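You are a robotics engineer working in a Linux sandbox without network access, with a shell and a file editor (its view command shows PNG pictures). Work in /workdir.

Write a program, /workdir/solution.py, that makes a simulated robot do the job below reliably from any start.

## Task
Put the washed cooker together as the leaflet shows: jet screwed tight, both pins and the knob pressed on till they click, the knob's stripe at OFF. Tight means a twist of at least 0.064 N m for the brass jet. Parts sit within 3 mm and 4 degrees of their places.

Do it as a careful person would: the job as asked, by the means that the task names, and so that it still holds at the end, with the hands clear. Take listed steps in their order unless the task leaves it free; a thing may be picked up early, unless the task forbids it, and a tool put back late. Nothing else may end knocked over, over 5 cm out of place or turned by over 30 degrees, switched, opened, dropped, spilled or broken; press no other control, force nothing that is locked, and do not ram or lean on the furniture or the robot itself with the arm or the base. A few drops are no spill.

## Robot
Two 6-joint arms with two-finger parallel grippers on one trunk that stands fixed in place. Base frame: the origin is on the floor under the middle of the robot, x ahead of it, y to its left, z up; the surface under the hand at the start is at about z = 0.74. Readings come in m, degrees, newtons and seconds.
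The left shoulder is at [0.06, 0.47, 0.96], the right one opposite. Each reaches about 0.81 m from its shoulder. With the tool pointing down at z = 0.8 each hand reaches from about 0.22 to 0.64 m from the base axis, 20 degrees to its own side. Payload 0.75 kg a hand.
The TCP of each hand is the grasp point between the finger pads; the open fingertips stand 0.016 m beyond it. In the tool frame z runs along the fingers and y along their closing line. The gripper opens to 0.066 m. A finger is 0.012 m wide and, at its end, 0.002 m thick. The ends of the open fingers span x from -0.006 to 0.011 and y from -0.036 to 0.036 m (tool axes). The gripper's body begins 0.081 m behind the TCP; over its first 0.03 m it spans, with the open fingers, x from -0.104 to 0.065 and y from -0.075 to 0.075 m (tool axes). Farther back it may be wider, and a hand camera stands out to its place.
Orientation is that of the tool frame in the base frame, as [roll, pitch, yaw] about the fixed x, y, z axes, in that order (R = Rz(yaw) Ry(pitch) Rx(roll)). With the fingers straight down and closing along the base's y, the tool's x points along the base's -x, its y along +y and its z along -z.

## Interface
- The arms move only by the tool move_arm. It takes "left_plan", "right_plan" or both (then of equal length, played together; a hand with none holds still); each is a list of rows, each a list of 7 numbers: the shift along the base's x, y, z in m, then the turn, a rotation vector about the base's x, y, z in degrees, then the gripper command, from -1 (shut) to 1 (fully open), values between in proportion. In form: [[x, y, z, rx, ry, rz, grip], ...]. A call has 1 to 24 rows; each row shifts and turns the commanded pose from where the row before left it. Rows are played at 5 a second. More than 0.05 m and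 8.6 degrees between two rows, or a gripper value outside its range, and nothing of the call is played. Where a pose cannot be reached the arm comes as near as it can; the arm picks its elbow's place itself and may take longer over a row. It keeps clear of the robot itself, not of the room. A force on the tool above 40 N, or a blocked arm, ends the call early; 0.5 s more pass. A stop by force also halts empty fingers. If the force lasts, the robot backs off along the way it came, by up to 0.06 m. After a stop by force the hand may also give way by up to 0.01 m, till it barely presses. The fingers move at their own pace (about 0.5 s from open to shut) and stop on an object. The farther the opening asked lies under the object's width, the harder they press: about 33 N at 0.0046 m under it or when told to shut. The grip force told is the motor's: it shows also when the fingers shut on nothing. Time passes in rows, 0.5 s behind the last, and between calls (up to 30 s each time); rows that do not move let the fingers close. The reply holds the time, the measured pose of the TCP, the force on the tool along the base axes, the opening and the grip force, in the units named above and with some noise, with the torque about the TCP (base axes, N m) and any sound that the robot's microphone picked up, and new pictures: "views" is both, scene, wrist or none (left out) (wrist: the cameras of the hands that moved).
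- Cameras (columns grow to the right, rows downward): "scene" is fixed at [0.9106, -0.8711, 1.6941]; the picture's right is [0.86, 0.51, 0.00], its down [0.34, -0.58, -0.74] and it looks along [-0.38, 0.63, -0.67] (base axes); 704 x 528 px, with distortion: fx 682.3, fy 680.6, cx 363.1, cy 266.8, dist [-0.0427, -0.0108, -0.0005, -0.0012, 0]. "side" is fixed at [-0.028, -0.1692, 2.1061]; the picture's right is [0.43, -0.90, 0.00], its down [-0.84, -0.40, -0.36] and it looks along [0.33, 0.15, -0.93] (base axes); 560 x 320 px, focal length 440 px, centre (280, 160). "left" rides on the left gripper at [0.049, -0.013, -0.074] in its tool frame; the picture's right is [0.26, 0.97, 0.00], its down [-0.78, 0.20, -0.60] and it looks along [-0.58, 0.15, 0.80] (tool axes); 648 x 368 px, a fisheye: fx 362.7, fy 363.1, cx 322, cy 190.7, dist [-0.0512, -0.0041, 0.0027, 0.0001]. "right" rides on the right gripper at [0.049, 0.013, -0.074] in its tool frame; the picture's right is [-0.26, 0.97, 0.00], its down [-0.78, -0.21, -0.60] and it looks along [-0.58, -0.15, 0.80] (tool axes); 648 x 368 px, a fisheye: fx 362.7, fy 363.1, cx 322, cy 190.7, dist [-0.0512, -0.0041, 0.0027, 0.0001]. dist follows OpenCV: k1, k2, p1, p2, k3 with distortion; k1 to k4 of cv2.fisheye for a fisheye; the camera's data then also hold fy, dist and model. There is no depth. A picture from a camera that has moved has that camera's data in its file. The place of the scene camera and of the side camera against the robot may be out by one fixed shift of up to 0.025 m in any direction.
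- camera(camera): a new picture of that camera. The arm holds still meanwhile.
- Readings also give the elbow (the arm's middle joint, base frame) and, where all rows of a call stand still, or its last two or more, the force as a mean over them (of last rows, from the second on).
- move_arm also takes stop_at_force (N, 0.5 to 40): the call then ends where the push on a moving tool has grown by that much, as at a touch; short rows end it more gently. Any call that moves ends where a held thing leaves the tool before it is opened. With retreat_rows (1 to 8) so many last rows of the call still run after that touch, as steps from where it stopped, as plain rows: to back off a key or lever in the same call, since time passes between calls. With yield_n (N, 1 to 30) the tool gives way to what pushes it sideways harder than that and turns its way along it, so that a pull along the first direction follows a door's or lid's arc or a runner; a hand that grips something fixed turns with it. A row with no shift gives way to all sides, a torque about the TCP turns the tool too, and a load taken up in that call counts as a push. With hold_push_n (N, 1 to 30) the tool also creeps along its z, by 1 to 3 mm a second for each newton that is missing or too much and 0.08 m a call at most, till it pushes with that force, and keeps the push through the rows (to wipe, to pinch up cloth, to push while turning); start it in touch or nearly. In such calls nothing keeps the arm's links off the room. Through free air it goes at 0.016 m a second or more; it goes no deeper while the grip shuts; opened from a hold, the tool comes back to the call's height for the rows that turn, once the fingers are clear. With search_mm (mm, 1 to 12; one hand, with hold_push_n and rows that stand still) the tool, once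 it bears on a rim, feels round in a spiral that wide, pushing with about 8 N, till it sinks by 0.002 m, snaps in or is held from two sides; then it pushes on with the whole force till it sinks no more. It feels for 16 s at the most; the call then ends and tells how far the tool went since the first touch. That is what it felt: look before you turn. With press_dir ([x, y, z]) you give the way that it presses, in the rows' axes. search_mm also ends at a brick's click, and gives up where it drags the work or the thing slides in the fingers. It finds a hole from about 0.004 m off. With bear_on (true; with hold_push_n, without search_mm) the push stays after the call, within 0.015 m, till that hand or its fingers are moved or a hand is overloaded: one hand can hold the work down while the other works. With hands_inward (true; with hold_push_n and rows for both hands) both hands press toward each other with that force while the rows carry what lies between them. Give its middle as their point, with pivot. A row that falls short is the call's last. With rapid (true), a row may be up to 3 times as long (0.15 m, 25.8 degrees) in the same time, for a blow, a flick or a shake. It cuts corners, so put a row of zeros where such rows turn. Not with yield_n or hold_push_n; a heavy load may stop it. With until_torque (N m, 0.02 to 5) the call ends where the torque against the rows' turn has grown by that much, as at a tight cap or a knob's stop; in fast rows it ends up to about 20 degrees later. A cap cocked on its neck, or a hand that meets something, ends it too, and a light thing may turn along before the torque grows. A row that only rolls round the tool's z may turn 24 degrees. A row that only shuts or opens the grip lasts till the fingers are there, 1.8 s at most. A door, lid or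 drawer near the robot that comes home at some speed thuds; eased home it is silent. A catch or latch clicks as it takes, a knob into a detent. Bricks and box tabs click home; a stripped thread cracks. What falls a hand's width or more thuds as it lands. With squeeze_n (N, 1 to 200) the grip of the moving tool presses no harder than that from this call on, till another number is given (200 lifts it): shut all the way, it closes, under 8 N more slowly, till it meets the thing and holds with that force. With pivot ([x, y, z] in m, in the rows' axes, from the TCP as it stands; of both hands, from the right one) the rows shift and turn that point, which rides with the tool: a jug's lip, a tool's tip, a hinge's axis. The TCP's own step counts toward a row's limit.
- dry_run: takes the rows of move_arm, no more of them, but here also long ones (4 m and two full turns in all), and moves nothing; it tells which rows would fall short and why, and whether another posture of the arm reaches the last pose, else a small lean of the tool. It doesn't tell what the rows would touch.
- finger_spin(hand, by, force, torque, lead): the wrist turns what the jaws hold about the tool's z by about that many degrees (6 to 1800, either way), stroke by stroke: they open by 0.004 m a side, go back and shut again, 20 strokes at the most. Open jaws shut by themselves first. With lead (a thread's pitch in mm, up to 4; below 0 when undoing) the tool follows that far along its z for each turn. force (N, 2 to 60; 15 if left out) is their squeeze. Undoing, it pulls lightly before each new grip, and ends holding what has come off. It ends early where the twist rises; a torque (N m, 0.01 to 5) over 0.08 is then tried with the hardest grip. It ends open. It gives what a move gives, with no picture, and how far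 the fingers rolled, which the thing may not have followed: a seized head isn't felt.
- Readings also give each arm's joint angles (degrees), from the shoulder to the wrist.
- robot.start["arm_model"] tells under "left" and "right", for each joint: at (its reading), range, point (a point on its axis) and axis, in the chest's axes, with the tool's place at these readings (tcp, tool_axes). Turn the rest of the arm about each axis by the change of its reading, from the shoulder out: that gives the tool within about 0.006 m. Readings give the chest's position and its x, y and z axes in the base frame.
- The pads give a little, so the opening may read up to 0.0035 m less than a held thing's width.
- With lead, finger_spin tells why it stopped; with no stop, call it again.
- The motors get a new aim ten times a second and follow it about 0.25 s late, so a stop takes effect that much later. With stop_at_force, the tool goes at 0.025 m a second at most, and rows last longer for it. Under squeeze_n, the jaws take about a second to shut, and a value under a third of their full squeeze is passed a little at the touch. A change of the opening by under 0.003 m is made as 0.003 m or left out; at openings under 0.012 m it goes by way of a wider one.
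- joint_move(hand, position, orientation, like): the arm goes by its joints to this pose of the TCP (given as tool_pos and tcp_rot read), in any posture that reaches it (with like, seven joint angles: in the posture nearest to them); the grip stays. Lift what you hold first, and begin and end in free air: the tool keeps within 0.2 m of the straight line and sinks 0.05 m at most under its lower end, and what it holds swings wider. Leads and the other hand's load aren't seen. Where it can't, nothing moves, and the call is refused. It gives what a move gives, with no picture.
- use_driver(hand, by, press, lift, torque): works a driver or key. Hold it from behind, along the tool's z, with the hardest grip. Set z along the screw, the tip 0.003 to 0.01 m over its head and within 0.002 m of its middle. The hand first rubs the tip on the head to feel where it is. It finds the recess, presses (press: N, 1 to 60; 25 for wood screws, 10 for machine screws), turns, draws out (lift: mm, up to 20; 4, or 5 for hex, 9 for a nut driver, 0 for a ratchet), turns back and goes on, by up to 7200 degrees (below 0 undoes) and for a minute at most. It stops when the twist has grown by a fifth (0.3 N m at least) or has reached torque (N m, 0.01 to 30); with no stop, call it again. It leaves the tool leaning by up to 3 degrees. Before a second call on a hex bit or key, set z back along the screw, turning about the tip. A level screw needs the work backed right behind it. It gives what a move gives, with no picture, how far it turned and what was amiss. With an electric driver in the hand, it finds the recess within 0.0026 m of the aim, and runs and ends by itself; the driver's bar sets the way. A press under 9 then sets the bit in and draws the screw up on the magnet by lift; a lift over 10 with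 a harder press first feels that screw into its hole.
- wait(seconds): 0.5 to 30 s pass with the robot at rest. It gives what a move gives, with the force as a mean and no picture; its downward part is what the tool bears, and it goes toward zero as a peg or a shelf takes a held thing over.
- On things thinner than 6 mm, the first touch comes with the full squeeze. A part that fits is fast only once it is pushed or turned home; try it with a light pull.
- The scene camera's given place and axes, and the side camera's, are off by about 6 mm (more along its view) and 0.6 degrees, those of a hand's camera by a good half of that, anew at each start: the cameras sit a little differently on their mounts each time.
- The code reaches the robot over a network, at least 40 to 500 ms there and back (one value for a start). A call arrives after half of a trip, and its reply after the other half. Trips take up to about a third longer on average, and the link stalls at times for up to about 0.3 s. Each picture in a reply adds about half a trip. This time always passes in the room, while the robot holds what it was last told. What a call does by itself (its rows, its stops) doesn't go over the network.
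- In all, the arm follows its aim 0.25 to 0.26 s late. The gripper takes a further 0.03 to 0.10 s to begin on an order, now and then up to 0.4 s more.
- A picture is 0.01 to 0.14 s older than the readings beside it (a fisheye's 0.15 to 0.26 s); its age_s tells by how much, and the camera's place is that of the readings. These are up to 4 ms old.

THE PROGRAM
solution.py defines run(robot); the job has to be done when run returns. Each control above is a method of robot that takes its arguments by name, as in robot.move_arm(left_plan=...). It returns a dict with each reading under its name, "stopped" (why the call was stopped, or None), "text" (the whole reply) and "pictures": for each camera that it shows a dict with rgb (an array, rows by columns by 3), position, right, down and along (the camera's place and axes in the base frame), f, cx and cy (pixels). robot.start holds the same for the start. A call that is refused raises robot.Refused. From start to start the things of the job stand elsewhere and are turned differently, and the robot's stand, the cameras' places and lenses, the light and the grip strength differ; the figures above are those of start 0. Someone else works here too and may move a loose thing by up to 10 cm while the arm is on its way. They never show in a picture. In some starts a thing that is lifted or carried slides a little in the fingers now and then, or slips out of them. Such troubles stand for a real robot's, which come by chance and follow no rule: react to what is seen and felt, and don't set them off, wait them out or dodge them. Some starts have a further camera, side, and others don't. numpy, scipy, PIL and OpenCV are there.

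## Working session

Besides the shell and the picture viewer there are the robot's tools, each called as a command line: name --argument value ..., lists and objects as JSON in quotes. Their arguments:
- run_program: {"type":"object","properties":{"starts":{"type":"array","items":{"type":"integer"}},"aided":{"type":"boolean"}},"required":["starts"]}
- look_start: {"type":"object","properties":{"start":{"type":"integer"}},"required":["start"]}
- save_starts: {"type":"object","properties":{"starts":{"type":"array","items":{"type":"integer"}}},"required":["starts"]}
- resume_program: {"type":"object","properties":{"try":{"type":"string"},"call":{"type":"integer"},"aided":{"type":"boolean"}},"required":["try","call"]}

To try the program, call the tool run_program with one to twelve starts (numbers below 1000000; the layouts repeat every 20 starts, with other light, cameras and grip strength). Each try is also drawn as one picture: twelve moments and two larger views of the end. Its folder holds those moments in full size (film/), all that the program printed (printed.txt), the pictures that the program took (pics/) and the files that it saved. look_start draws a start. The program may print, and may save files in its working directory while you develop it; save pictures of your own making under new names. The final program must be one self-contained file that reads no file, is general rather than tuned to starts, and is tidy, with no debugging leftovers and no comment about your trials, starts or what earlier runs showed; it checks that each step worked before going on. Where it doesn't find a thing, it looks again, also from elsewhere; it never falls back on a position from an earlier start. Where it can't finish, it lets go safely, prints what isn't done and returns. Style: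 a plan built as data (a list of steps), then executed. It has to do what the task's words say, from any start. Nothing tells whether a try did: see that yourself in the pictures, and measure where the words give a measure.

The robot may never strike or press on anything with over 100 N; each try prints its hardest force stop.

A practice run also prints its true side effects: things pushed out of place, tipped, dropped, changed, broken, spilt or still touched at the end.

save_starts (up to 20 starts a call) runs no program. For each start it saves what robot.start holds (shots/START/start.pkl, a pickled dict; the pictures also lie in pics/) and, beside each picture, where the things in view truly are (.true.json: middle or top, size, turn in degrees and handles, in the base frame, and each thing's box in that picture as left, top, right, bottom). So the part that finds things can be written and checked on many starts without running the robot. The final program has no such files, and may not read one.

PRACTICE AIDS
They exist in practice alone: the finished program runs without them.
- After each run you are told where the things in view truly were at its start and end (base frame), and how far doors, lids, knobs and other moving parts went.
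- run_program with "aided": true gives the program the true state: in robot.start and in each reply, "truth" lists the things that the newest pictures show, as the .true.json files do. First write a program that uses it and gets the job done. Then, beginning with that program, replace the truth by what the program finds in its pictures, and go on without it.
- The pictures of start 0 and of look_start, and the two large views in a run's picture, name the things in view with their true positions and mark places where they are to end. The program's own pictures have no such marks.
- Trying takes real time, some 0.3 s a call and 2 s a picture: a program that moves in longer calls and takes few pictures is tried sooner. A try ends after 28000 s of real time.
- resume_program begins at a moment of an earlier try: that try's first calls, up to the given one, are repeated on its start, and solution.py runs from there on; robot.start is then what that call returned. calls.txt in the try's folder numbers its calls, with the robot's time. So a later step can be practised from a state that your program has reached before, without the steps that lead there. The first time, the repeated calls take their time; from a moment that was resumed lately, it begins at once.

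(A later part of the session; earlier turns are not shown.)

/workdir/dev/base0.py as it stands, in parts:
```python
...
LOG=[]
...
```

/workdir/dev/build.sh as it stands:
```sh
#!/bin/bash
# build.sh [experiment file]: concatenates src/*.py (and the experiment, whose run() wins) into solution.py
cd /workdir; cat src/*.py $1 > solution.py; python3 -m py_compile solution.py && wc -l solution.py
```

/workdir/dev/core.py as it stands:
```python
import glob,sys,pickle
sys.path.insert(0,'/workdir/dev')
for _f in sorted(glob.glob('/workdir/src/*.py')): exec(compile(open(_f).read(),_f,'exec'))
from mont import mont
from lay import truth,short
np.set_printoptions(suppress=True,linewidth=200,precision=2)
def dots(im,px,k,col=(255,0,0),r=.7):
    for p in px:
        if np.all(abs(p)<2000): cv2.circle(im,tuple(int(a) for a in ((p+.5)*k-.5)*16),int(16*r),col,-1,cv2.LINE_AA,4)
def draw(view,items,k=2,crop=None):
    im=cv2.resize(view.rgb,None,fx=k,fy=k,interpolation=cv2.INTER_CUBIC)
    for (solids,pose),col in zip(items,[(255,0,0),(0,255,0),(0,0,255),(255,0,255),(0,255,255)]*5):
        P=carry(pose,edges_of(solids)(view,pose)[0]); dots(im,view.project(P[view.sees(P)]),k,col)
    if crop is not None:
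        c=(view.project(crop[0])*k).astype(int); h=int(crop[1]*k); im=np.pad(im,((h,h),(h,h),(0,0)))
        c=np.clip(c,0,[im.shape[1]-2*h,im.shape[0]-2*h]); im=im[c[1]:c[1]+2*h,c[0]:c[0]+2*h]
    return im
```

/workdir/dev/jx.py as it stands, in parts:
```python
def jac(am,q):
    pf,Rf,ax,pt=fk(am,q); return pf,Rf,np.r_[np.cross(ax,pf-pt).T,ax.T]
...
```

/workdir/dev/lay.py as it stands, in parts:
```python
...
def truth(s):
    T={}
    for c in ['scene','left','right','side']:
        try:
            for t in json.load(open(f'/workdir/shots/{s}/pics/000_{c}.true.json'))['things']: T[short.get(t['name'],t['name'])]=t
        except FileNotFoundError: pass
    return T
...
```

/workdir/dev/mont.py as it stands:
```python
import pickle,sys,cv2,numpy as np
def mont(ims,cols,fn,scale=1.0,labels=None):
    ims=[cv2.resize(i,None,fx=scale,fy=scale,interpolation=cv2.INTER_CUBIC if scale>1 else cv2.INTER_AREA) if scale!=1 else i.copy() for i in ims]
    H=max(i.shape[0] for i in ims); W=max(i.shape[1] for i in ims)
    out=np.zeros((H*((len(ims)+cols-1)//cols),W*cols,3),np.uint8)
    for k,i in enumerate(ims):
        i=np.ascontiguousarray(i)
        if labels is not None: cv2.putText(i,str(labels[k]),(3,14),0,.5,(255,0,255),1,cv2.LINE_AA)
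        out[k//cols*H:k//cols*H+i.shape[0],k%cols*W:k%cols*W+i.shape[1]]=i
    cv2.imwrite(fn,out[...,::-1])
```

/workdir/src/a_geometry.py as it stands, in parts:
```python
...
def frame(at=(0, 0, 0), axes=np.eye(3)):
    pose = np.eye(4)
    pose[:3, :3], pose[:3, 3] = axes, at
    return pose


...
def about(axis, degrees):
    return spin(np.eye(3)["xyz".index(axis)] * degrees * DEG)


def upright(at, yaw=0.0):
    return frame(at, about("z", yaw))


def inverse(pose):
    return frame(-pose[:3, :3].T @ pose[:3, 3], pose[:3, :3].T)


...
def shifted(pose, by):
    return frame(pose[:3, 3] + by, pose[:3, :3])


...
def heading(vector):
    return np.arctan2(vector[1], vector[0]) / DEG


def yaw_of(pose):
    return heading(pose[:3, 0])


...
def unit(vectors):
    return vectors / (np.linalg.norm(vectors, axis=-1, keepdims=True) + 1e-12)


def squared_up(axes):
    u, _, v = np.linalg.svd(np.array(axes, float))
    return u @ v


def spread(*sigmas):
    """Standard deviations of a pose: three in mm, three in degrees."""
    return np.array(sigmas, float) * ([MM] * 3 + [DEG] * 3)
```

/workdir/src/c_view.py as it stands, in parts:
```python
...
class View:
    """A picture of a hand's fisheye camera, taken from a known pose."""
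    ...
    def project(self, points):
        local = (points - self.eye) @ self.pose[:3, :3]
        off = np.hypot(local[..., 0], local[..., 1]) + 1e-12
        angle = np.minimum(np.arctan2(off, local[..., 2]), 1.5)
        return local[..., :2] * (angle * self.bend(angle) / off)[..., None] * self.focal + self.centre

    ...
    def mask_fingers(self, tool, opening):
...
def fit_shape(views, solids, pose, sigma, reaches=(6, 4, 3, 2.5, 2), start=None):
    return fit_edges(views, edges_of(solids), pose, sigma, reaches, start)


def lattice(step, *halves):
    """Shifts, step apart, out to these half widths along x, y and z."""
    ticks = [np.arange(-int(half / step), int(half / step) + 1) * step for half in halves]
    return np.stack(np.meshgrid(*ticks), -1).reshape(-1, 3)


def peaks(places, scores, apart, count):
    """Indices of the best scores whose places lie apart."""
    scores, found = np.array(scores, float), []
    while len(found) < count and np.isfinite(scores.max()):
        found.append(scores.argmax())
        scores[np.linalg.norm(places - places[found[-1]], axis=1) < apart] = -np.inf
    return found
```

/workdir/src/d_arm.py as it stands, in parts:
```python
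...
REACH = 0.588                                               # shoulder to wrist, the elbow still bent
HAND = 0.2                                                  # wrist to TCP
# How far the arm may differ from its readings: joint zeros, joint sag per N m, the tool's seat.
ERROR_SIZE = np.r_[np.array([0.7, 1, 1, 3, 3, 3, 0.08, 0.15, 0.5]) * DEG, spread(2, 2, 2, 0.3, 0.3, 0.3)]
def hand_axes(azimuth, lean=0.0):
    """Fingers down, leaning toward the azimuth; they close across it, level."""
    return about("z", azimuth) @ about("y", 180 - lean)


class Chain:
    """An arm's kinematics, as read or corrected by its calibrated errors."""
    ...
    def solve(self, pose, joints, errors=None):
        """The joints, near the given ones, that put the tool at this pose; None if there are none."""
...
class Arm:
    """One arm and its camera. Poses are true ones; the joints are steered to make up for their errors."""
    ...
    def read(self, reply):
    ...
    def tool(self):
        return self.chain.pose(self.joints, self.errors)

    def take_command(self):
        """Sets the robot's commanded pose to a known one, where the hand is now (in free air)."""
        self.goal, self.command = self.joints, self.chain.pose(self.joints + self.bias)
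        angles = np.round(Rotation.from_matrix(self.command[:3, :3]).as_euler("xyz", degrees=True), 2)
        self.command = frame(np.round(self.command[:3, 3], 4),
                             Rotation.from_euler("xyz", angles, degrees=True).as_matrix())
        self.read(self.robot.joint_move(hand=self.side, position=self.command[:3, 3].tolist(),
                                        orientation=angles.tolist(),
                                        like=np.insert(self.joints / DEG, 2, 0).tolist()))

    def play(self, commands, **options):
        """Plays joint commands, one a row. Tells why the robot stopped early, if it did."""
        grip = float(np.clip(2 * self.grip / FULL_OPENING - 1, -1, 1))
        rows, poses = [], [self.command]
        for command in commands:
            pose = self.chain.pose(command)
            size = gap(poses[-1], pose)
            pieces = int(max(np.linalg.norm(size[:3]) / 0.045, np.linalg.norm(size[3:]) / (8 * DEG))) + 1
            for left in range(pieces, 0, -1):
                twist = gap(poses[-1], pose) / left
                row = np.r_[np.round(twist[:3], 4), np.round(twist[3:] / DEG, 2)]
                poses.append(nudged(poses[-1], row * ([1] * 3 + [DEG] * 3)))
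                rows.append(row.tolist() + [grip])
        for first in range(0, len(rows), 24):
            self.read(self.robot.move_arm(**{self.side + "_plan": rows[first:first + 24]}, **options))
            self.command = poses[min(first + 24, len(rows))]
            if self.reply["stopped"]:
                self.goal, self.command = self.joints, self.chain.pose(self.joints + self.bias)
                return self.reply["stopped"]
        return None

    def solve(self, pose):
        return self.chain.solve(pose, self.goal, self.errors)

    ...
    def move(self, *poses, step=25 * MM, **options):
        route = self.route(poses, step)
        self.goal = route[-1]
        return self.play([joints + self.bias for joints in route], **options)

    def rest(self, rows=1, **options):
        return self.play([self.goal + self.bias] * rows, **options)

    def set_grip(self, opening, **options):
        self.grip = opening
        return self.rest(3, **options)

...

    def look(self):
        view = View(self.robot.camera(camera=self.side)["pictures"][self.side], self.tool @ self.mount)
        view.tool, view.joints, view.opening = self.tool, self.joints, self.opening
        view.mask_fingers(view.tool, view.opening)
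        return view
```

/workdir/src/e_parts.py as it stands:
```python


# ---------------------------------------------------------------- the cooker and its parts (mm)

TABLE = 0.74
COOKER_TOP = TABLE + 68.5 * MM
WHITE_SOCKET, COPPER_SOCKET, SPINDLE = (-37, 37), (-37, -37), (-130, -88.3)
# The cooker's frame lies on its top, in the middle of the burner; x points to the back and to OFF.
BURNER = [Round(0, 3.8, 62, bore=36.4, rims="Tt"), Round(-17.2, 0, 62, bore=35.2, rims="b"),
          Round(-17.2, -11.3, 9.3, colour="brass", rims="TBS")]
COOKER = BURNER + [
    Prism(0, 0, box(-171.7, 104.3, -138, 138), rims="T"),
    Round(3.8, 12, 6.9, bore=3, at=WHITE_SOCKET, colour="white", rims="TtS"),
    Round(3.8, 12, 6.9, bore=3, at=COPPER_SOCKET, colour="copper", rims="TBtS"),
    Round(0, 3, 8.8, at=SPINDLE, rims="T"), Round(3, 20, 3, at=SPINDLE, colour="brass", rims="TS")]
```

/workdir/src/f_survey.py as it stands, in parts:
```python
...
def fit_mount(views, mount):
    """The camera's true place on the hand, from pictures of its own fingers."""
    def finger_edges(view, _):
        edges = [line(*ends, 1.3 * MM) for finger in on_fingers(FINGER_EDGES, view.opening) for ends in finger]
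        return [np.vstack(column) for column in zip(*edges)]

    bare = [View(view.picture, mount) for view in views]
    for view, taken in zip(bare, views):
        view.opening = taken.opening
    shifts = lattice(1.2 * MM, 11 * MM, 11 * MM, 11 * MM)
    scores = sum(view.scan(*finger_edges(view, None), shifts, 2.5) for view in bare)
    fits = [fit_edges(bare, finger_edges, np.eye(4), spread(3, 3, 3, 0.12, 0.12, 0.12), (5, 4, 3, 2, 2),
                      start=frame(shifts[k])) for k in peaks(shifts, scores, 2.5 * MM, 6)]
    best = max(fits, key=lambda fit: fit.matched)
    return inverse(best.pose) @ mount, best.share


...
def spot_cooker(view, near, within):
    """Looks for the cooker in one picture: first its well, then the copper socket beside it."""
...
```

```bash
cd /workdir/dev; python3 - <<'E'
s=open('../src/f_survey.py').read()
s=s.replace('''    shifts = lattice(1.2 * MM, 11 * MM, 11 * MM, 11 * MM)
''','''    shifts = lattice(1.2 * MM, 10 * MM, 10 * MM, 22 * MM) @ mount[:3, :3].T
    loose = np.kron(np.eye(2), mount[:3, :3]) * spread(2.5, 2.5, 5, 0.12, 0.12, 0.12)
''').replace('''np.eye(4), spread(3, 3, 3, 0.12, 0.12, 0.12), (5, 4, 3, 2, 2),
                      start=frame(shifts[k])) for k in peaks(shifts, scores, 2.5 * MM, 6)]''','''np.eye(4), loose, (5, 4, 3, 2, 2), start=frame(shifts[k]))
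            for k in peaks(shifts, scores, 2.5 * MM, 6)]''')
open('../src/f_survey.py','w').write(s)
E
cat >> core.py <<'E'
def told(pic): return frame(pic['position'],squared_up([pic[k] for k in ("right", "down", "along")]).T)
def true_cooker(t):
    P=upright([t['centre'][0],t['centre'][1],COOKER_TOP],t['yaw']+90); return P@frame([24.7*MM,0,0])
E
cat > t3.py <<'E'
from core import *
import time
np.set_printoptions(precision=1)
for run,s in (('006_start9',9),('005_start2',2)):
  L=[l for l in pickle.load(open(f'../runs/{run}/log.pkl','rb')) if l['tag'] in('body','burner','spindle')]
  K=true_cooker(truth(s)['body']); M={}
  for i,l in enumerate(L[::2]):
    T=frame(l['p'],l['R']); 
    if l['side'] not in M:
        v=View(l['pic'],T); v.opening=l['open']; M[l['side']]=fit_mount([v],inverse(T)@told(l['pic']))[0]
    v=View(l['pic'],T@M[l['side']]); v.mask_fingers(T,l['open']); t=time.time()
    f=spot_cooker(v,np.array([.48,0,COOKER_TOP]),.1); g=gap(K,f.pose)
    print(i,l['side'],g[:3]*1e3,g[3:]/DEG,int(f.matched),round(f.share,2),round(time.time()-t,1))
E
python3 t3.py
```

```text
0 right [1.5 7.9 7.2] [ 2.8 -0.  -1.8] 293 0.71 1.3
1 right [-7.4  6.3 -0.8] [ 2.3  1.2 -1.1] 246 0.62 1.3
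2 right [-5.2 13.5 -0.4] [ 2.4  0.9 -0.9] 239 0.62 1.4
3 right [-2.1  8.5  0.6] [ 2.9  0.2 -0.9] 248 0.65 1.4
4 right [ 7.1  3.8 12.9] [ 2.5 -0.6 -2.2] 233 0.62 1.2
5 right [-0.4 12.   6.8] [ 2.6 -0.2 -1.2] 278 0.69 1.4
6 right [13.5  4.   8.8] [ 1.7 -1.1 -2.5] 245 0.62 1.2
7 right [ 5.1  6.6 13.4] [ 2.5 -0.3 -1.9] 273 0.66 1.3
8 right [-2.8  9.9  4.3] [ 2.5  0.2 -1.3] 226 0.62 1.4
9 right [-1.5  7.1  3.4] [ 2.6 -0.1 -1.7] 225 0.64 1.3
10 right [ 9.9  4.1 12.7] [ 2.1 -0.8 -2.3] 268 0.64 1.2
11 right [-1.9  9.9  6.4] [ 2.4  0.3 -1.5] 265 0.67 1.3
12 right [ 9.1  0.5 10.8] [ 2.  -0.8 -2.6] 226 0.61 1.2
13 right [-2.9  7.3  6.6] [ 2.8  0.5 -1.4] 237 0.64 1.2
14 right [-1.2 12.8  5.2] [ 2.7 -0.4 -1. ] 258 0.7 1.4
15 left [-3.5 -8.5  0.6] [ 1.3 -3.7 -5.7] 270 0.7 1.3
16 left [  3.4 -22.5  14.3] [ 1.5 -4.3 -5.7] 299 0.74 1.1
17 left [-6.6 -8.4  0.1] [ 1.7 -3.8 -5.9] 288 0.74 1.2
18 left [-2.1 -9.   1.6] [ 1.2 -4.4 -5.4] 301 0.69 1.2
19 left [ -1.8 -15.9   7. ] [ 1.7 -3.9 -6. ] 290 0.67 1.2
20 left [-1.4 -4.8 -1.9] [ 1.5 -3.7 -5.4] 290 0.71 1.3
21 left [ 7.7 -7.1  2.1] [ 1.2 -3.9 -4.2] 294 0.74 1.3
22 left [ 2.  -9.7  3.8] [ 1.3 -4.5 -5.2] 306 0.74 1.3
23 left [ -4.4 -15.6   5.6] [ 1.4 -3.4 -6. ] 285 0.75 1.3
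24 left [-2.6 -9.   1.8] [ 1.3 -3.9 -5.6] 276 0.71 1.3
25 left [ -5.3 -16.2   6.6] [ 1.6 -4.  -6.1] 282 0.71 1.2
26 left [ 0.4 -8.9  1.8] [ 1.  -3.6 -5.1] 265 0.69 1.2
27 left [-1.9 -3.5 -2.6] [ 1.3 -3.2 -5.2] 301 0.73 1.3
28 left [ 3.8 -6.7  0.9] [ 1.3 -3.5 -4.4] 280 0.74 1.2
29 left [  7.9 -14.8   8.8] [ 1.3 -4.  -4.9] 309 0.78 1.2
0 right [0.2 1.6 0.9] [0.3 0.1 1.8] 234 0.72 1.2
1 right [0.3 1.1 2.2] [ 0.  -0.6  1.8] 221 0.63 1.1
2 right [-0.6  0.9  1.6] [-0.2  0.1  1.8] 251 0.65 1.2
3 right [-3.1  5.   1.6] [1.2 0.4 1.7] 232 0.76 1.1
4 right [-3.4  3.6  0.6] [-0.4 -0.   1.5] 167 0.63 0.9
```

```bash
cd /workdir/dev; python3 - <<'E'
import pickle,numpy as np
np.set_printoptions(suppress=True,linewidth=200,precision=2)
for s in range(20):
    d=pickle.load(open(f'../shots/{s}/start.pkl','rb')); print(s,d['left_tool_pos'],d['left_tcp_rot'],d['right_tool_pos'],d['right_tcp_rot'],d['chest position'],np.array(d['chest axes'])[0], list(d['pictures']))
E
```

```text
0 [0.347, 0.2339, 1.0419] [179.3, -0.9, 179.9] [0.3469, -0.0561, 1.0146] [-178.9, -0.9, -179.5] [0.0001, -0.0, 0.9602] [1. 0. 0.] ['scene', 'right', 'left', 'side']
1 [0.3443, 0.2385, 1.0912] [179.3, -0.9, -180.0] [0.2853, -0.0371, 1.01] [-178.9, -0.6, -179.7] [0.0002, 0.0001, 0.9598] [1. 0. 0.] ['scene', 'right', 'left', 'side']
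2 [0.2688, 0.1087, 1.0625] [179.0, -0.5, -180.0] [0.3141, -0.1619, 1.0319] [-179.0, -0.8, -179.7] [-0.0002, 0.0001, 0.9599] [1. 0. 0.] ['scene', 'right', 'left', 'side']
3 [0.3678, 0.1991, 1.0092] [179.2, -0.8, 179.8] [0.3378, -0.0985, 0.9835] [-178.9, -0.7, -179.7] [-0.0, 0.0001, 0.9601] [1. 0. 0.] ['scene', 'right', 'left', 'side']
4 [0.3436, 0.2379, 1.0076] [179.2, -0.9, 179.9] [0.3351, -0.1091, 0.9841] [-179.0, -0.8, -179.7] [-0.0001, 0.0, 0.9602] [1. 0. 0.] ['scene', 'right', 'left', 'side']
5 [0.3228, 0.145, 1.025] [179.0, -0.8, 179.9] [0.343, -0.0817, 1.0094] [-179.0, -0.8, -179.6] [0.0, -0.0001, 0.9601] [1. 0. 0.] ['scene', 'right', 'left', 'side']
6 [0.3522, 0.2262, 1.0545] [179.2, -0.9, 180.0] [0.3336, -0.114, 1.0235] [-179.1, -0.7, -179.7] [0.0, 0.0, 0.9599] [1. 0. 0.] ['scene', 'right', 'left', 'side']
7 [0.315, 0.1617, 1.0631] [179.1, -0.8, 179.8] [0.3376, -0.1016, 1.0382] [-178.9, -0.8, -179.7] [0.0001, -0.0001, 0.96] [1. 0. 0.] ['scene', 'right', 'left', 'side']
8 [0.3761, 0.1817, 0.9845] [179.1, -0.9, 179.9] [0.3415, -0.0843, 0.9834] [-178.9, -0.7, -179.7] [-0.0, 0.0001, 0.9601] [1. 0. 0.] ['scene', 'right', 'left', 'side']
9 [0.31, 0.1719, 1.0605] [179.2, -0.7, 179.9] [0.3326, -0.1172, 1.031] [-179.0, -0.7, -179.6] [-0.0002, -0.0, 0.9599] [1. 0. 0.] ['scene', 'right', 'left', 'side']
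10 [0.354, 0.2229, 1.0546] [179.3, -0.9, 179.9] [0.3418, -0.0838, 1.0091] [-178.9, -0.8, -179.7] [-0.0001, 0.0002, 0.9598] [1. 0. 0.] ['scene', 'right', 'left', 'side']
11 [0.3552, 0.2209, 1.0705] [179.3, -1.0, 179.8] [0.3495, -0.0366, 0.9824] [-178.9, -0.8, -179.6] [-0.0, -0.0, 0.96] [1. 0. 0.] ['scene', 'right', 'left', 'side']
12 [0.3412, 0.2416, 1.0948] [179.5, -1.0, 179.9] [0.3496, -0.0321, 0.9821] [-178.8, -0.8, -179.5] [0.0001, -0.0001, 0.9602] [1. 0. 0.] ['scene', 'right', 'left', 'side']
13 [0.3328, 0.12, 0.9841] [179.0, -0.8, 179.8] [0.3205, -0.1496, 1.0526] [-179.1, -0.8, -179.8] [-0.0001, 0.0002, 0.96] [1. 0. 0.] ['scene', 'right', 'left', 'side']
14 [0.3022, 0.185, 1.0887] [179.1, -0.8, 179.9] [0.3262, -0.1354, 1.0469] [-179.2, -0.8, -179.6] [-0.0, -0.0, 0.96] [1. 0. 0.] ['scene', 'right', 'left', 'side']
15 [0.3638, 0.3166, 1.0635] [179.5, -1.0, 179.9] [0.2831, -0.049, 1.0465] [-178.9, -0.7, -179.5] [0.0, 0.0, 0.9598] [1. 0. 0.] ['scene', 'right', 'left', 'side']
16 [0.3703, 0.2759, 1.0324] [179.4, -1.0, 180.0] [0.3429, -0.0799, 1.0221] [-179.0, -0.7, -179.7] [-0.0001, -0.0, 0.9599] [1. 0. 0.] ['scene', 'right', 'left', 'side']
17 [0.3659, 0.2036, 1.0461] [179.1, -0.9, 179.9] [0.3409, -0.0884, 0.9831] [-178.9, -0.8, -179.6] [-0.0, -0.0001, 0.96] [1. 0. 0.] ['scene', 'right', 'left', 'side']
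18 [0.2957, 0.196, 1.1132] [179.1, -0.7, 179.9] [0.3372, -0.1033, 1.0056] [-179.0, -0.8, -179.8] [-0.0002, -0.0001, 0.96] [1. 0. 0.] ['scene', 'right', 'left', 'side']
19 [0.4338, 0.3296, 1.0336] [179.6, -1.1, -180.0] [0.3452, -0.0677, 1.0096] [-178.9, -0.8, -179.6] [-0.0001, -0.0002, 0.9602] [1. 0. 0.] ['scene', 'right', 'left', 'side']
```

```bash
cd /workdir/dev; python3 - <<'E'
s=open('../src/d_arm.py').read()
s=s.replace("np.round(twist[3:] / DEG, 2)]","np.round(twist[3:] / DEG, 1)]")
s=s.replace('''as_euler("xyz", degrees=True), 2)
        self.command''','''as_euler("xyz", degrees=True), 1)
        self.command''')
s=s.replace('''    def look(self):
''','''    def azimuth(self, point):
        return heading(point - self.chain.shoulder)

    def reaches(self, pose, margin=0.0):
        wrist = pose[:3, 3] - HAND * pose[:3, 2]
        return np.linalg.norm(wrist - self.chain.shoulder) < REACH - margin and self.solve(pose) is not None

    def viewpoint(self, point, distance, lean=0, aside=0, roll=0):
        """A pose from which the camera sees the point just clear of the fingertips, leaning more if it must."""
        eye = self.mount[:3, 3]
        for more in range(lean, 56, 3):
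            axes = about("z", self.azimuth(point) + aside) @ about("x", roll) @ hand_axes(0, more)
            pose = frame(point - axes @ (eye + unit(SIGHT - eye) * distance), axes)
            if self.reaches(pose, 8 * MM):
                return pose
        return None

    def look(self):
''')
s=s.replace("# How far the arm may","SIGHT = np.array([14, 0, 15]) * MM                          # tool frame: a point amid the camera's free view\n# How far the arm may")
open('../src/d_arm.py','w').write(s)
E
cat >> ../src/f_survey.py <<'E'


class Survey:
    """Where the cooker stands and how each arm errs, fitted to all sightings of the cooker."""

    def __init__(self, arms):
        self.arms, self.sightings, self.cooker = arms, [], None

    def add(self, arm, view, fit):
        lever = np.eye(6)
        lever[:3, 3:] = np.cross(fit.pose[:3, 3] - view.tool[:3, 3], np.eye(3))
        noise = lever @ np.diag(spread(0.25, 0.25, 0.25, 0.07, 0.07, 0.07) ** 2) @ lever.T
        weights = np.linalg.inv(np.linalg.cholesky(np.linalg.inv(fit.information + np.eye(6)) + noise))
        self.sightings.append((arm, view.joints, inverse(view.tool) @ fit.pose, weights))
        if self.cooker is None:
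            self.cooker = upright(fit.pose[:3, 3], yaw_of(fit.pose))
        self.adjust(arm)

    def adjust(self, arm):
        """The first arm fixes the cooker's place; the other is tied to that place."""
        leads = arm is self.sightings[0][0]
        own = [sighting[1:] for sighting in self.sightings if sighting[0] is arm]

        def cooker(x):
            return upright(x[15:18], x[18]) if leads else self.cooker

        def misses(x):
            seen = [weights @ gap(cooker(x), arm.chain.pose(joints, x[:15]) @ relative)
                    for joints, relative, weights in own]
            seen = [miss / (1 + miss @ miss / 25) ** 0.25 for miss in seen]
            return np.r_[np.concatenate(seen), x[:15] / ERROR_SIZE, (x[17] - COOKER_TOP) / (2 * MM)]

        start = np.r_[arm.errors, self.cooker[:3, 3], yaw_of(self.cooker)]
        result = least_squares(misses, start, x_scale=np.r_[ERROR_SIZE, [5 * MM] * 3, 1], max_nfev=15)
        arm.errors, self.cooker, self.misses = result.x[:15], cooker(result.x), result.fun

    def sight(self, arm):
        """Looks at the cooker from where the arm is; tells whether it was seen."""
        view = arm.look()
        known = sum(sighting[0] is arm for sighting in self.sightings)
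        fit = Fit(None)
        if known >= 2:
            fit = fit_shape([view], COOKER, self.cooker, spread(4, 4, 4, 1, 1, 1), (8, 6, 4, 3, 2, 2))
        if fit.share < 0.5:
            near = (WORK_PLACE, 150 * MM) if self.cooker is None else (self.cooker[:3, 3], 50 * MM)
            fit = max(fit, spot_cooker(view, *near), key=lambda fit: fit.matched)
        if fit.share > 0.4 and fit.matched > 100:
            self.add(arm, view, fit)
        return view, fit

    def calibrate(self, arm):
        for distance, lean, aside, roll in CALIBRATION_VIEWS:
            pose = arm.viewpoint(WORK_PLACE if self.cooker is None else self.cooker[:3, 3],
                                 distance * MM, lean, aside, roll)
            if pose is not None:
                arm.move(pose)
                arm.rest()
                yield self.sight(arm)
E
cat >> ../src/e_parts.py <<'E'
WORK_PLACE = np.array([0.48, 0, COOKER_TOP])
# Distance (mm), lean, azimuth and roll (degrees) of the hand for the pictures that calibrate an arm.
CALIBRATION_VIEWS = [(300, 0, 0, 0), (330, 24, 0, 0), (240, 0, -30, 10), (220, 36, -28, 0), (190, 0, 0, -12),
                     (230, 0, 30, 0), (220, 36, 28, 0), (180, 39, 0, 0), (165, 0, 0, 8)]
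E
cat > x0.py <<'E'


import pickle, time, sys
np.set_printoptions(suppress=True, linewidth=200, precision=1)
SHORT={'spare cooker body':'body','mixing tube':'tube','burner head':'head','brass burner crown':'crown','burner cap':'cap','drip ring':'ring','spare pan support':'supp','knob collar':'collar','brass jet':'jet','spare cooker knob':'knob','spark pin':'spark','flame sensor':'sensor','pin block':'block','pan support tray':'trayL','burner tray':'trayR','cooker leaflet':'leaf'}
TRUTH={}; LOG=[]
_f=open('log.txt','w')
def log(*a): print(*a,file=_f,flush=True)
def note(reply):
    for t in reply.get('truth',[]) or []: TRUTH[SHORT.get(t['name'],t['name'])]=t
class Spy:
    def __init__(s,r): s.r=r; s.start=r.start; s.Refused=r.Refused; s.n=0; note(r.start)
    def __getattr__(s,k):
        def f(**kw):
            out=getattr(s.r,k)(**kw); s.n+=1; note(out); s.last=out
            if out.get('stopped'): log('  call',s.n,k,'STOP',out['stopped'])
            snd={a:b for a,b in out.items() if 'sound' in a or 'heard' in a}
            if snd: log('  call',s.n,snd)
            return out
        return f
def keep(view,tag,arm,**kw):
    LOG.append(dict(tag=tag,side=arm.side,pic=view.picture,joints=view.joints,tool=view.tool,pose=view.pose,open=view.opening,truth=dict(TRUTH),**kw))
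def dump(): pickle.dump(LOG,open('log.pkl','wb'))
def park(arm):
    s=1 if arm.side=='left' else -1
    arm.move(frame([0.33,s*0.40,0.97],hand_axes(-s*15)))
def setup(robot,sides=('right','left'),verbose=True):
    arms={s:Arm(robot,s) for s in ('right','left')}; S=Survey(arms)
    for s in sides:
        arm=arms[s]; park(arms['left' if s=='right' else 'right'])
        arm.move(arm.viewpoint(WORK_PLACE,.3)); vs=[]
        for o in (20,66):
            arm.set_grip(o*MM); vs.append(arm.look()); keep(vs[-1],'fingers',arm)
        m=arm.mount; arm.mount,sh=fit_mount(vs,arm.mount); log(s,'mount',gap(m,arm.mount)[:3]*1e3,round(sh,2))
        for view,fit in S.calibrate(arm):
            keep(view,'cooker',arm,fit=(fit.pose,fit.information,fit.matched,fit.share))
            g=gap(S.cooker,fit.pose); log(s,int(fit.matched),round(fit.share,2),g[:3]*1e3,g[3:]/DEG)
        log('errors',arm.errors[:9]/DEG,arm.errors[9:12]*1e3,arm.errors[12:]/DEG,'chi',np.sqrt((S.misses[:-16].reshape(-1,6)**2).mean(1)))
    if 'body' in TRUTH:
        t=TRUTH['body']; K=upright([*t['centre'][:2],COOKER_TOP],t['yaw']+90)@frame([24.7*MM,0,0]); g=gap(K,S.cooker); log('vs truth',g[:3]*1e3,g[5]/DEG)
    LOG.append(dict(tag='calib',cooker=S.cooker,errors={s:a.errors for s,a in arms.items()},mount={s:a.mount for s,a in arms.items()},n=robot.n))
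    return arms,S
def tpose(n):
    t=TRUTH[n]; return upright([t['centre'][0],t['centre'][1],t['centre'][2]-t['size'][2]/2],t['yaw']+90)
E
cat > x1.py <<'E'


def run(robot):
    robot=Spy(robot)
    try:
        arms,S=setup(robot); park(arms['left'])
        for side,names in (('right',['head','crown','cap','jet','tube','ring']),('left',['spark','sensor','knob','collar','supp'])):
            arm=arms[side]
            for n in names:
                p=np.array(TRUTH[n]['centre']); big=n in('ring','supp')
                for d,lean,aside in ((170,0,0),(180,36,-25 if side=='left' else 20),(135,0,30 if side=='left' else -30)):
                    pose=arm.viewpoint(p,(d+(70 if big else 0))*MM,lean,aside)
                    if pose is None: continue
                    arm.move(shifted(arm.tool,[0,0,.02]),shifted(pose,[0,0,.02]),pose); arm.rest(); keep(arm.look(),n,arm)
            arm.move(shifted(arm.tool,[0,0,.05])); park(arm)
    finally: dump()
E
cat x0.py x1.py > /tmp/x.py; ./build.sh /tmp/x.py
```

```text
782 solution.py
```

run_program --starts '[0]' --aided true

```text
start 0: the program ran to its end; ended at 219 s after 172 calls; force stops 0; side effects: none; picture: runs/012_start0/film.png
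truly, at the start (base frame, m): spare cooker body middle [0.495, 0.034, 0.785], turned -93.0 degrees; mixing tube middle [0.63, -0.381, 0.761], turned -91.0 degrees; burner head middle [0.415, -0.189, 0.755], turned -91.0 degrees; brass burner crown middle [0.414, -0.291, 0.754], turned -91.0 degrees; burner cap middle [0.466, -0.377, 0.751], turned -91.0 degrees; drip ring middle [0.584, -0.241, 0.753], turned -91.0 degrees; spare pan support middle [0.573, 0.329, 0.774], turned -89.0 degrees; knob collar middle [0.4, 0.415, 0.748], turned -89.0 degrees; brass jet middle [0.551, -0.38, 0.754], turned 89.0 degrees; spare cooker knob middle [0.378, 0.347, 0.756], turned -121.0 degrees; spark pin middle [0.402, 0.232, 0.765], turned 91.0 degrees; flame sensor middle [0.401, 0.272, 0.765], turned 91.0 degrees; pin block middle [0.402, 0.252, 0.75], turned -89.0 degrees; pan support tray middle [0.519, 0.329, 0.747], turned -89.0 degrees; burner tray middle [0.522, -0.277, 0.747], turned -91.0 degrees
truly, at the end (base frame, m): spare cooker body middle [0.495, 0.034, 0.785], turned -93.0 degrees; mixing tube middle [0.63, -0.381, 0.761], turned -91.0 degrees; burner head middle [0.415, -0.189, 0.755], turned -91.0 degrees; brass burner crown middle [0.414, -0.291, 0.754], turned -91.0 degrees; burner cap middle [0.466, -0.377, 0.751], turned -91.0 degrees; drip ring middle [0.584, -0.241, 0.753], turned -91.0 degrees; spare pan support middle [0.573, 0.329, 0.774], turned -89.0 degrees; knob collar middle [0.4, 0.415, 0.748], turned -89.0 degrees; brass jet middle [0.551, -0.38, 0.754], turned 89.0 degrees; spare cooker knob middle [0.378, 0.347, 0.756], turned -121.0 degrees; spark pin middle [0.402, 0.232, 0.765], turned 91.0 degrees; flame sensor middle [0.401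, 0.272, 0.765], turned 91.0 degrees; pin block middle [0.402, 0.252, 0.75], turned -89.0 degrees; pan support tray middle [0.519, 0.329, 0.747], turned -89.0 degrees; burner tray middle [0.522, -0.277, 0.747], turned -91.0 degrees
```

```bash
cd /workdir; cat runs/012_start0/log.txt; python3 -c "
import pickle,sys
sys.path.insert(0,'dev')
from mont import mont
L=[l for l in pickle.load(open('runs/012_start0/log.pkl','rb')) if 'pic' in l]
mont([l['pic']['rgb'] for l in L],7,'tmp/a.png',.38,labels=range(len(L)))
"
```

```text
right mount [-1.2  0.   3.8] 0.94
right 261 0.7 [ 13.6 -30.1  -6.6] [-4.8 -2.1  0.6]
right 261 0.7 [ 0.1 -1.4  0. ] [ 0.2  0.1 -0.9]
right 252 0.67 [-0.5 -1.3  0.5] [-0.2  0.2 -0.3]
right 238 0.62 [0.8 0.2 1.1] [ 0.1 -0.  -0.5]
right 244 0.61 [ 0.  -1.   0.5] [-0.1  0.   0.1]
right 256 0.66 [0.  0.1 0.7] [0.  0.  0.1]
right 225 0.59 [-0.3 -0.5 -0.2] [-0.1  0.2 -0.1]
right 238 0.6 [ 0.  -0.5  0.2] [0. 0. 0.]
right 253 0.61 [0.  0.1 0.2] [-0.  -0.   0.1]
errors [-0.   0.2 -0.4  4.2 -2.3 -0.7  0.  -0.1 -0. ] [ 0.3  0.2 -0.5] [-0.5  0.1 -0. ] chi [0.5 0.8 0.3 0.9 0.5 0.7 0.9 0.7 0.3]
left mount [-0.2  0.8  0.1] 0.88
left 260 0.64 [14.2  6.3 -1.1] [ 4.6 -2.2  1.8]
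left 244 0.61 [-2.1  2.  -7.6] [ 0.2  0.5 -0.3]
left 233 0.61 [ 3.8 -0.7  2.1] [0.5 0.2 0.1]
left 221 0.56 [-4.6 -4.8 -1.2] [-0.5  1.  -0.5]
left 205 0.52 [-0.5 -2.9  1.1] [ 0.7  0.6 -0.1]
left 221 0.58 [ 0.4 -3.7 -0.3] [1. 0. 0.]
left 207 0.55 [-0.3  0.3 -1. ] [ 0.1 -0.3 -0.7]
left 227 0.53 [ 0.6 -1.7  1.8] [-0.6 -0.4 -0.6]
left 219 0.54 [ 1.3 -1.1 -0.6] [ 0.6  0.3 -0.5]
errors [-2.6 -4.   1.7  5.5 -1.4 -3.9  0.2  0.3 -0.4] [ 6.5 -0.4  0.1] [-0.2 -0.7  0. ] chi [1.3 2.2 2.9 2.  2.7 2.6 1.5 1.5 2.6]
vs truth [-1.6 14.8 -1.8] 1.3674942864919615
```

View /workdir/tmp/a.png

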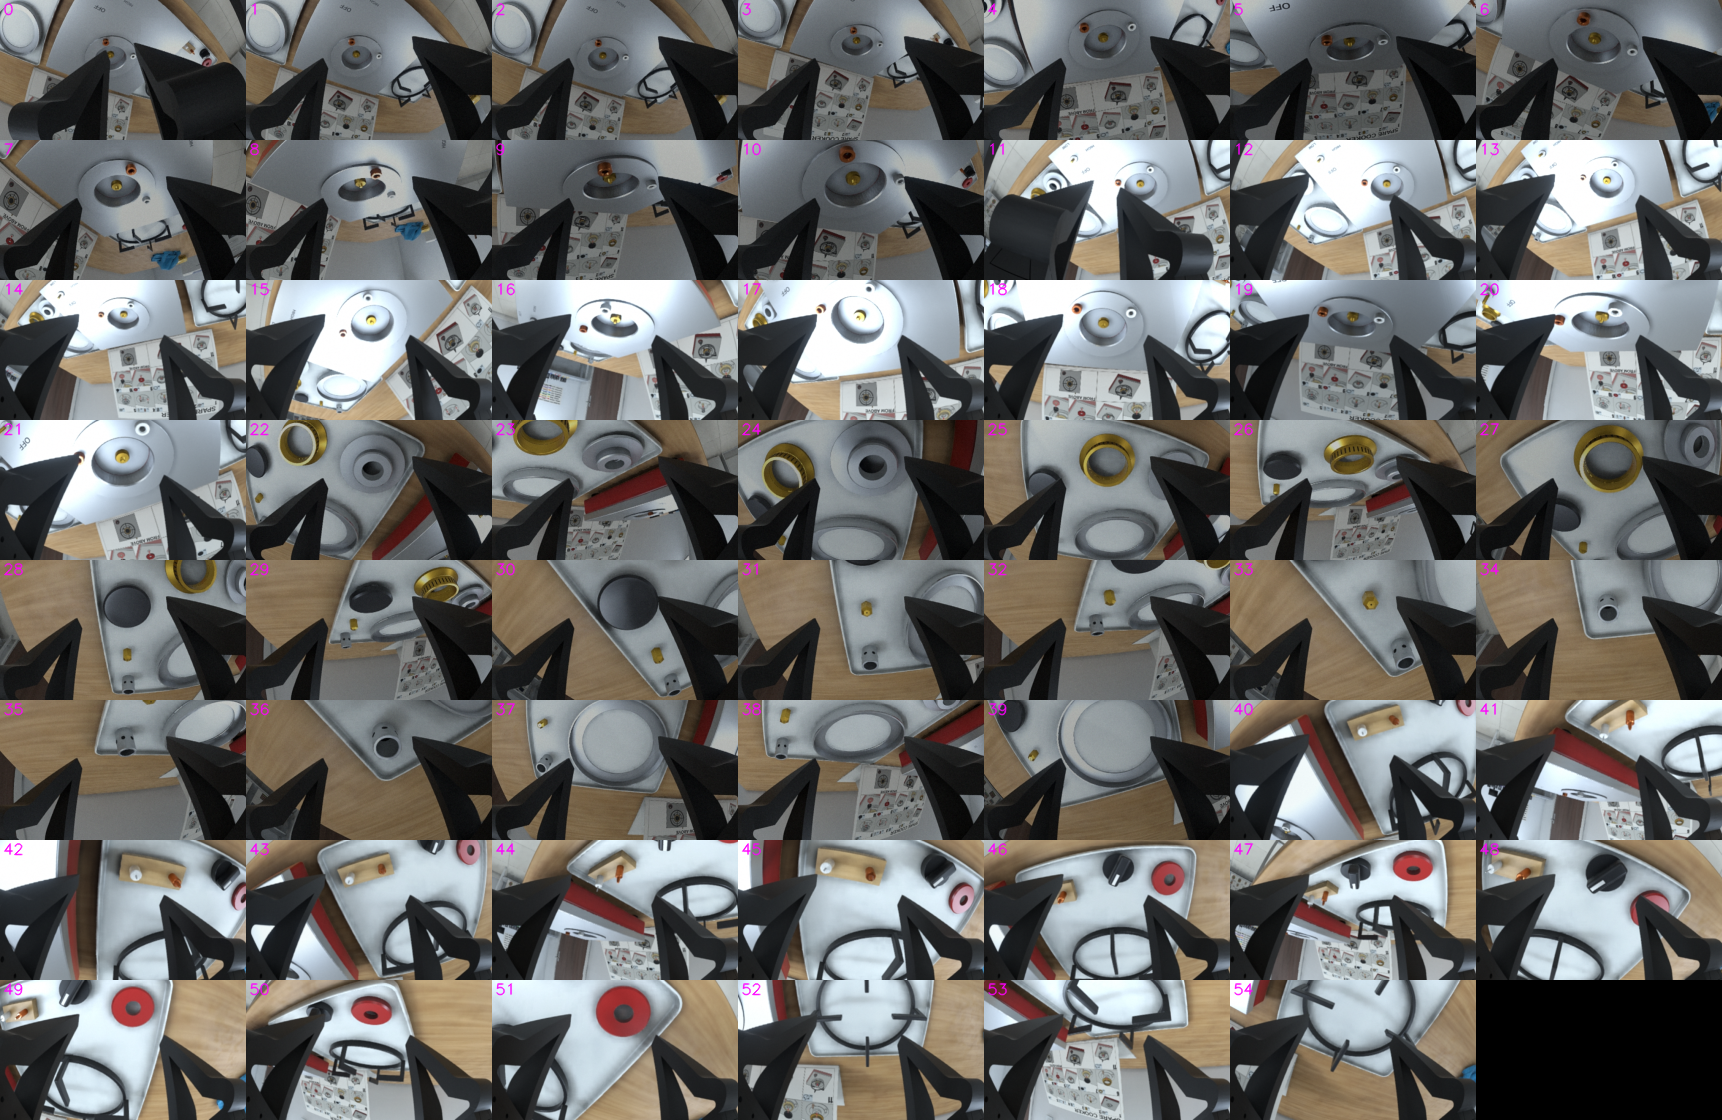

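```bash
cd /workdir/dev; cat >> core.py <<'E'
class FakeArm:
    def __init__(s,side,start=0):
        d=pickle.load(open(f'/workdir/shots/{start%20}/start.pkl','rb')); s.side=side
        s.chain=Chain(d['arm_model'][side],np.array(d['chest position'])); s.errors=np.zeros(15)
def load(run): 
    return pickle.load(open(glob.glob(f'/workdir/runs/{run}*/log.pkl')[0],'rb'))
def mkview(l,pose=None,tool=None):
    v=View(l['pic'],l['pose'] if pose is None else pose); v.tool=l['tool'] if tool is None else tool; v.joints=l['joints']; v.opening=l['open']; v.mask_fingers(v.tool,v.opening); return v
E
cat > t4.py <<'E'
from core import *
np.set_printoptions(precision=1)
L=load('012'); arms={s:FakeArm(s) for s in ('right','left')}; K=true_cooker(truth(0)['body'])
S=Survey(arms); S.adjust=lambda a:None
for l in L:
    if l['tag']=='cooker': S.add(arms[l['side']],mkview(l),Fit(l['fit'][0],information=l['fit'][1]))
def solve(sides,fix):
    def f(x):
        C=K if fix else upright(x[30:33],x[33]); E={'right':x[:15],'left':x[15:30]}
        r=[w@gap(C,a.chain.pose(j,E[a.side])@rel) for a,j,rel,w in S.sightings if a.side in sides]
        return np.r_[np.concatenate(r),x[:30]/np.tile(ERROR_SIZE,2),(x[32]-COOKER_TOP)/.002]
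    r=least_squares(f,np.r_[np.zeros(30),K[:3,3],yaw_of(K)],x_scale=np.r_[ERROR_SIZE,ERROR_SIZE,[.005]*3,1]); x=r.x
    cov=np.linalg.inv(r.jac.T@r.jac+1e-6*np.eye(34))
    print(sides,fix,'cost',round(2*r.cost),'cooker',(x[30:33]-K[:3,3])*1e3,round(x[33]-yaw_of(K),2),'sd',np.sqrt(np.diag(cov))[30:33]*1e3)
    for s,e in (('right',x[:15]),('left',x[15:30])):
        if s in sides: print('   ',s,e[:6]/DEG,np.round(e[6:9]/DEG*10,1),e[9:12]*1e3,e[12:]/DEG)
    print('    chi',np.sqrt((r.fun[:-31].reshape(-1,6)**2).mean(1)))
for sides in (['right'],['left'],['right','left']):
    for fix in (0,1): solve(sides,fix)
E
python3 t4.py
```

```text
['right'] 0 cost 33 cooker [-1.6 14.8 -1.9] 1.37 sd [6.4 5.6 1.3]
    right [-0.   0.2 -0.3  4.2 -2.3 -0.7] [ 0.1 -0.7 -0.3] [ 0.3  0.2 -0.5] [-0.5  0.1 -0. ]
    chi [0.5 0.9 0.3 0.9 0.5 0.7 0.9 0.8 0.3]
['right'] 1 cost 197 cooker [3607.2 3066.4    0. ] -176.4 sd [1000000. 1000000.       2.]
    right [-0.9 -2.   0.3  4.2 -2.3 -0.4] [ 1.   2.3 -4.5] [ 3.4  1.  -1.7] [-0.3 -0.3 -0. ]
    chi [1.6 2.3 2.  1.6 1.8 1.7 1.9 1.3 1.9]
['left'] 0 cost 40 cooker [ -9.9 -17.9  -0.2] -1.86 sd [5.6 5.5 1.1]
    left [-0.  -0.3  0.   5.5 -1.3 -4.5] [0.1 0.2 1.8] [ 0.2  0.  -0.3] [-0.1 -0.   0. ]
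    chi [0.3 0.8 0.6 0.6 1.  0.7 0.5 0.9 1.3]
['left'] 1 cost 98 cooker [-2099.1  1563.1     0. ] -921.94 sd [1000000. 1000000.       2.]
    left [-1.8 -1.5  0.5  5.5 -1.3 -4.4] [ 0.8  1.3 -1.3] [ 2.2  0.  -0.6] [-0.1 -0.3  0. ]
    chi [0.6 1.2 1.3 1.  1.4 1.1 0.9 1.2 1.9]
['right', 'left'] 0 cost 104 cooker [ 8.8  2.9 -0.4] 0.38 sd [0.7 0.8 0.9]
    right [-1.3 -0.3 -0.2  4.2 -2.2 -0.9] [ 0.3 -0.2 -1.7] [ 0.8 -0.4 -1.2] [-0.6  0.1 -0. ]
    left [-2.5 -0.5  0.1  5.5 -1.3 -4.7] [0.2 0.4 1.3] [ 0.7  0.5 -0.2] [-0.  -0.1  0. ]
    chi [0.6 1.1 0.5 1.1 0.8 0.6 0.9 0.8 0.4 0.6 0.7 0.8 0.7 1.  0.7 0.5 1.1 1.3]
['right', 'left'] 1 cost 295 cooker [3607.4 3066.5    0. ] -176.41 sd [1000000. 1000000.       2.]
    right [-0.9 -2.   0.3  4.2 -2.3 -0.4] [ 1.   2.3 -4.5] [ 3.4  1.  -1.7] [-0.3 -0.3 -0. ]
    left [-1.8 -1.5  0.5  5.5 -1.3 -4.4] [ 0.8  1.3 -1.3] [ 2.2  0.  -0.6] [-0.1 -0.3  0. ]
    chi [1.6 2.3 2.  1.6 1.8 1.7 1.9 1.3 1.9 0.6 1.2 1.3 1.  1.4 1.1 0.9 1.2 1.9]
```

```bash
cd /workdir/dev; python3 -c "
from lay import *
for k,v in truth(0).items(): print(k,v)
"
```

```text
body {'name': 'spare cooker body', 'centre': [0.495, 0.034, 0.785], 'size': [0.276, 0.294, 0.09], 'yaw': -93.0, 'tilt': 0, 'foot_top_z': [0.74, 0.829], 'box': [229, 93, 344, 202]}
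tube {'name': 'mixing tube', 'centre': [0.63, -0.381, 0.761], 'size': [0.025, 0.025, 0.034], 'yaw': -91.0, 'tilt': 0, 'foot_top_z': [0.744, 0.778], 'box': [415, 157, 426, 168]}
head {'name': 'burner head', 'centre': [0.415, -0.189, 0.755], 'size': [0.084, 0.084, 0.023], 'yaw': -91.0, 'tilt': 0, 'foot_top_z': [0.744, 0.767], 'box': [329, 185, 354, 207]}
crown {'name': 'brass burner crown', 'centre': [0.414, -0.291, 0.754], 'size': [0.074, 0.074, 0.021], 'yaw': -91.0, 'tilt': 0, 'foot_top_z': [0.744, 0.765], 'box': [359, 199, 382, 222]}
cap {'name': 'burner cap', 'centre': [0.466, -0.377, 0.751], 'size': [0.059, 0.059, 0.015], 'yaw': -91.0, 'tilt': 0, 'foot_top_z': [0.744, 0.759], 'box': [392, 197, 411, 216]}
ring {'name': 'drip ring', 'centre': [0.584, -0.241, 0.753], 'size': [0.174, 0.174, 0.018], 'yaw': -91.0, 'tilt': 0, 'foot_top_z': [0.744, 0.762], 'box': [349, 133, 402, 184]}
supp {'name': 'spare pan support', 'centre': [0.573, 0.329, 0.774], 'size': [0.198, 0.198, 0.06], 'yaw': -89.0, 'tilt': 0, 'foot_top_z': [0.744, 0.804], 'box': [196, 66, 249, 121]}
collar {'name': 'knob collar', 'centre': [0.4, 0.415, 0.748], 'size': [0.05, 0.05, 0.009], 'yaw': -89.0, 'tilt': 0, 'foot_top_z': [0.744, 0.753], 'box': [169, 120, 184, 134]}
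jet {'name': 'brass jet', 'centre': [0.551, -0.38, 0.754], 'size': [0.015, 0.015, 0.02], 'yaw': 89.0, 'tilt': 0, 'foot_top_z': [0.744, 0.764]}
knob {'name': 'spare cooker knob', 'centre': [0.378, 0.347, 0.756], 'size': [0.038, 0.038, 0.025], 'yaw': -121.0, 'tilt': 0, 'foot_top_z': [0.744, 0.769], 'box': [184, 134, 196, 146]}
spark {'name': 'spark pin', 'centre': [0.402, 0.232, 0.765], 'size': [0.01, 0.01, 0.032], 'yaw': 91.0, 'tilt': 0, 'foot_top_z': [0.749, 0.781]}
sensor {'name': 'flame sensor', 'centre': [0.401, 0.272, 0.765], 'size': [0.009, 0.009, 0.032], 'yaw': 91.0, 'tilt': 0, 'foot_top_z': [0.749, 0.781]}
block {'name': 'pin block', 'centre': [0.402, 0.252, 0.75], 'size': [0.068, 0.028, 0.012], 'yaw': -89.0, 'tilt': 0, 'foot_top_z': [0.744, 0.756], 'box': [207, 138, 229, 153]}
trayL {'name': 'pan support tray', 'centre': [0.519, 0.329, 0.747], 'size': [0.26, 0.33, 0.014], 'yaw': -89.0, 'tilt': 0, 'foot_top_z': [0.74, 0.754], 'box': [160, 60, 268, 163]}
trayR {'name': 'burner tray', 'centre': [0.522, -0.277, 0.747], 'size': [0.28, 0.33, 0.014], 'yaw': -91.0, 'tilt': 0, 'foot_top_z': [0.74, 0.754], 'box': [320, 122, 434, 242]}
```

```bash
cd /workdir/dev; cat > t5.py <<'E'
from core import *
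L=load('012'); 
def zoom(l,p,half,size=440,g=.7):
    v=mkview(l); z=unit(p-v.eye); up=np.array([0,0,1.]); x=unit(np.cross(z,up)); y=np.cross(z,x)
    t=np.linspace(-half,half,size); P=p+t[None,:,None]*x+t[:,None,None]*y
    px=v.project(P).astype(np.float32); im=cv2.remap(v.rgb,px,None,cv2.INTER_CUBIC).astype(float); im=im/np.percentile(im,99.5)
    return (255*np.clip(im,0,1)**g).astype(np.uint8)
if __name__=='__main__':
  names=sys.argv[1:]; ims=[]
  for n in names:
    for l in L:
        if l['tag']==n:
            t=truth(0)[n]; ims.append(zoom(l,np.array(t['centre'])+([0,.01,0] if l['side']=='right' else [.005,0,0]),max(t['size'])*.55+.01,400))
  mont(ims,3 if len(names)<3 else 6,'../tmp/a.png',1 if len(names)<3 else .75)
E
python3 t5.py head crown cap jet tube ring
```

```text
(no output)
```

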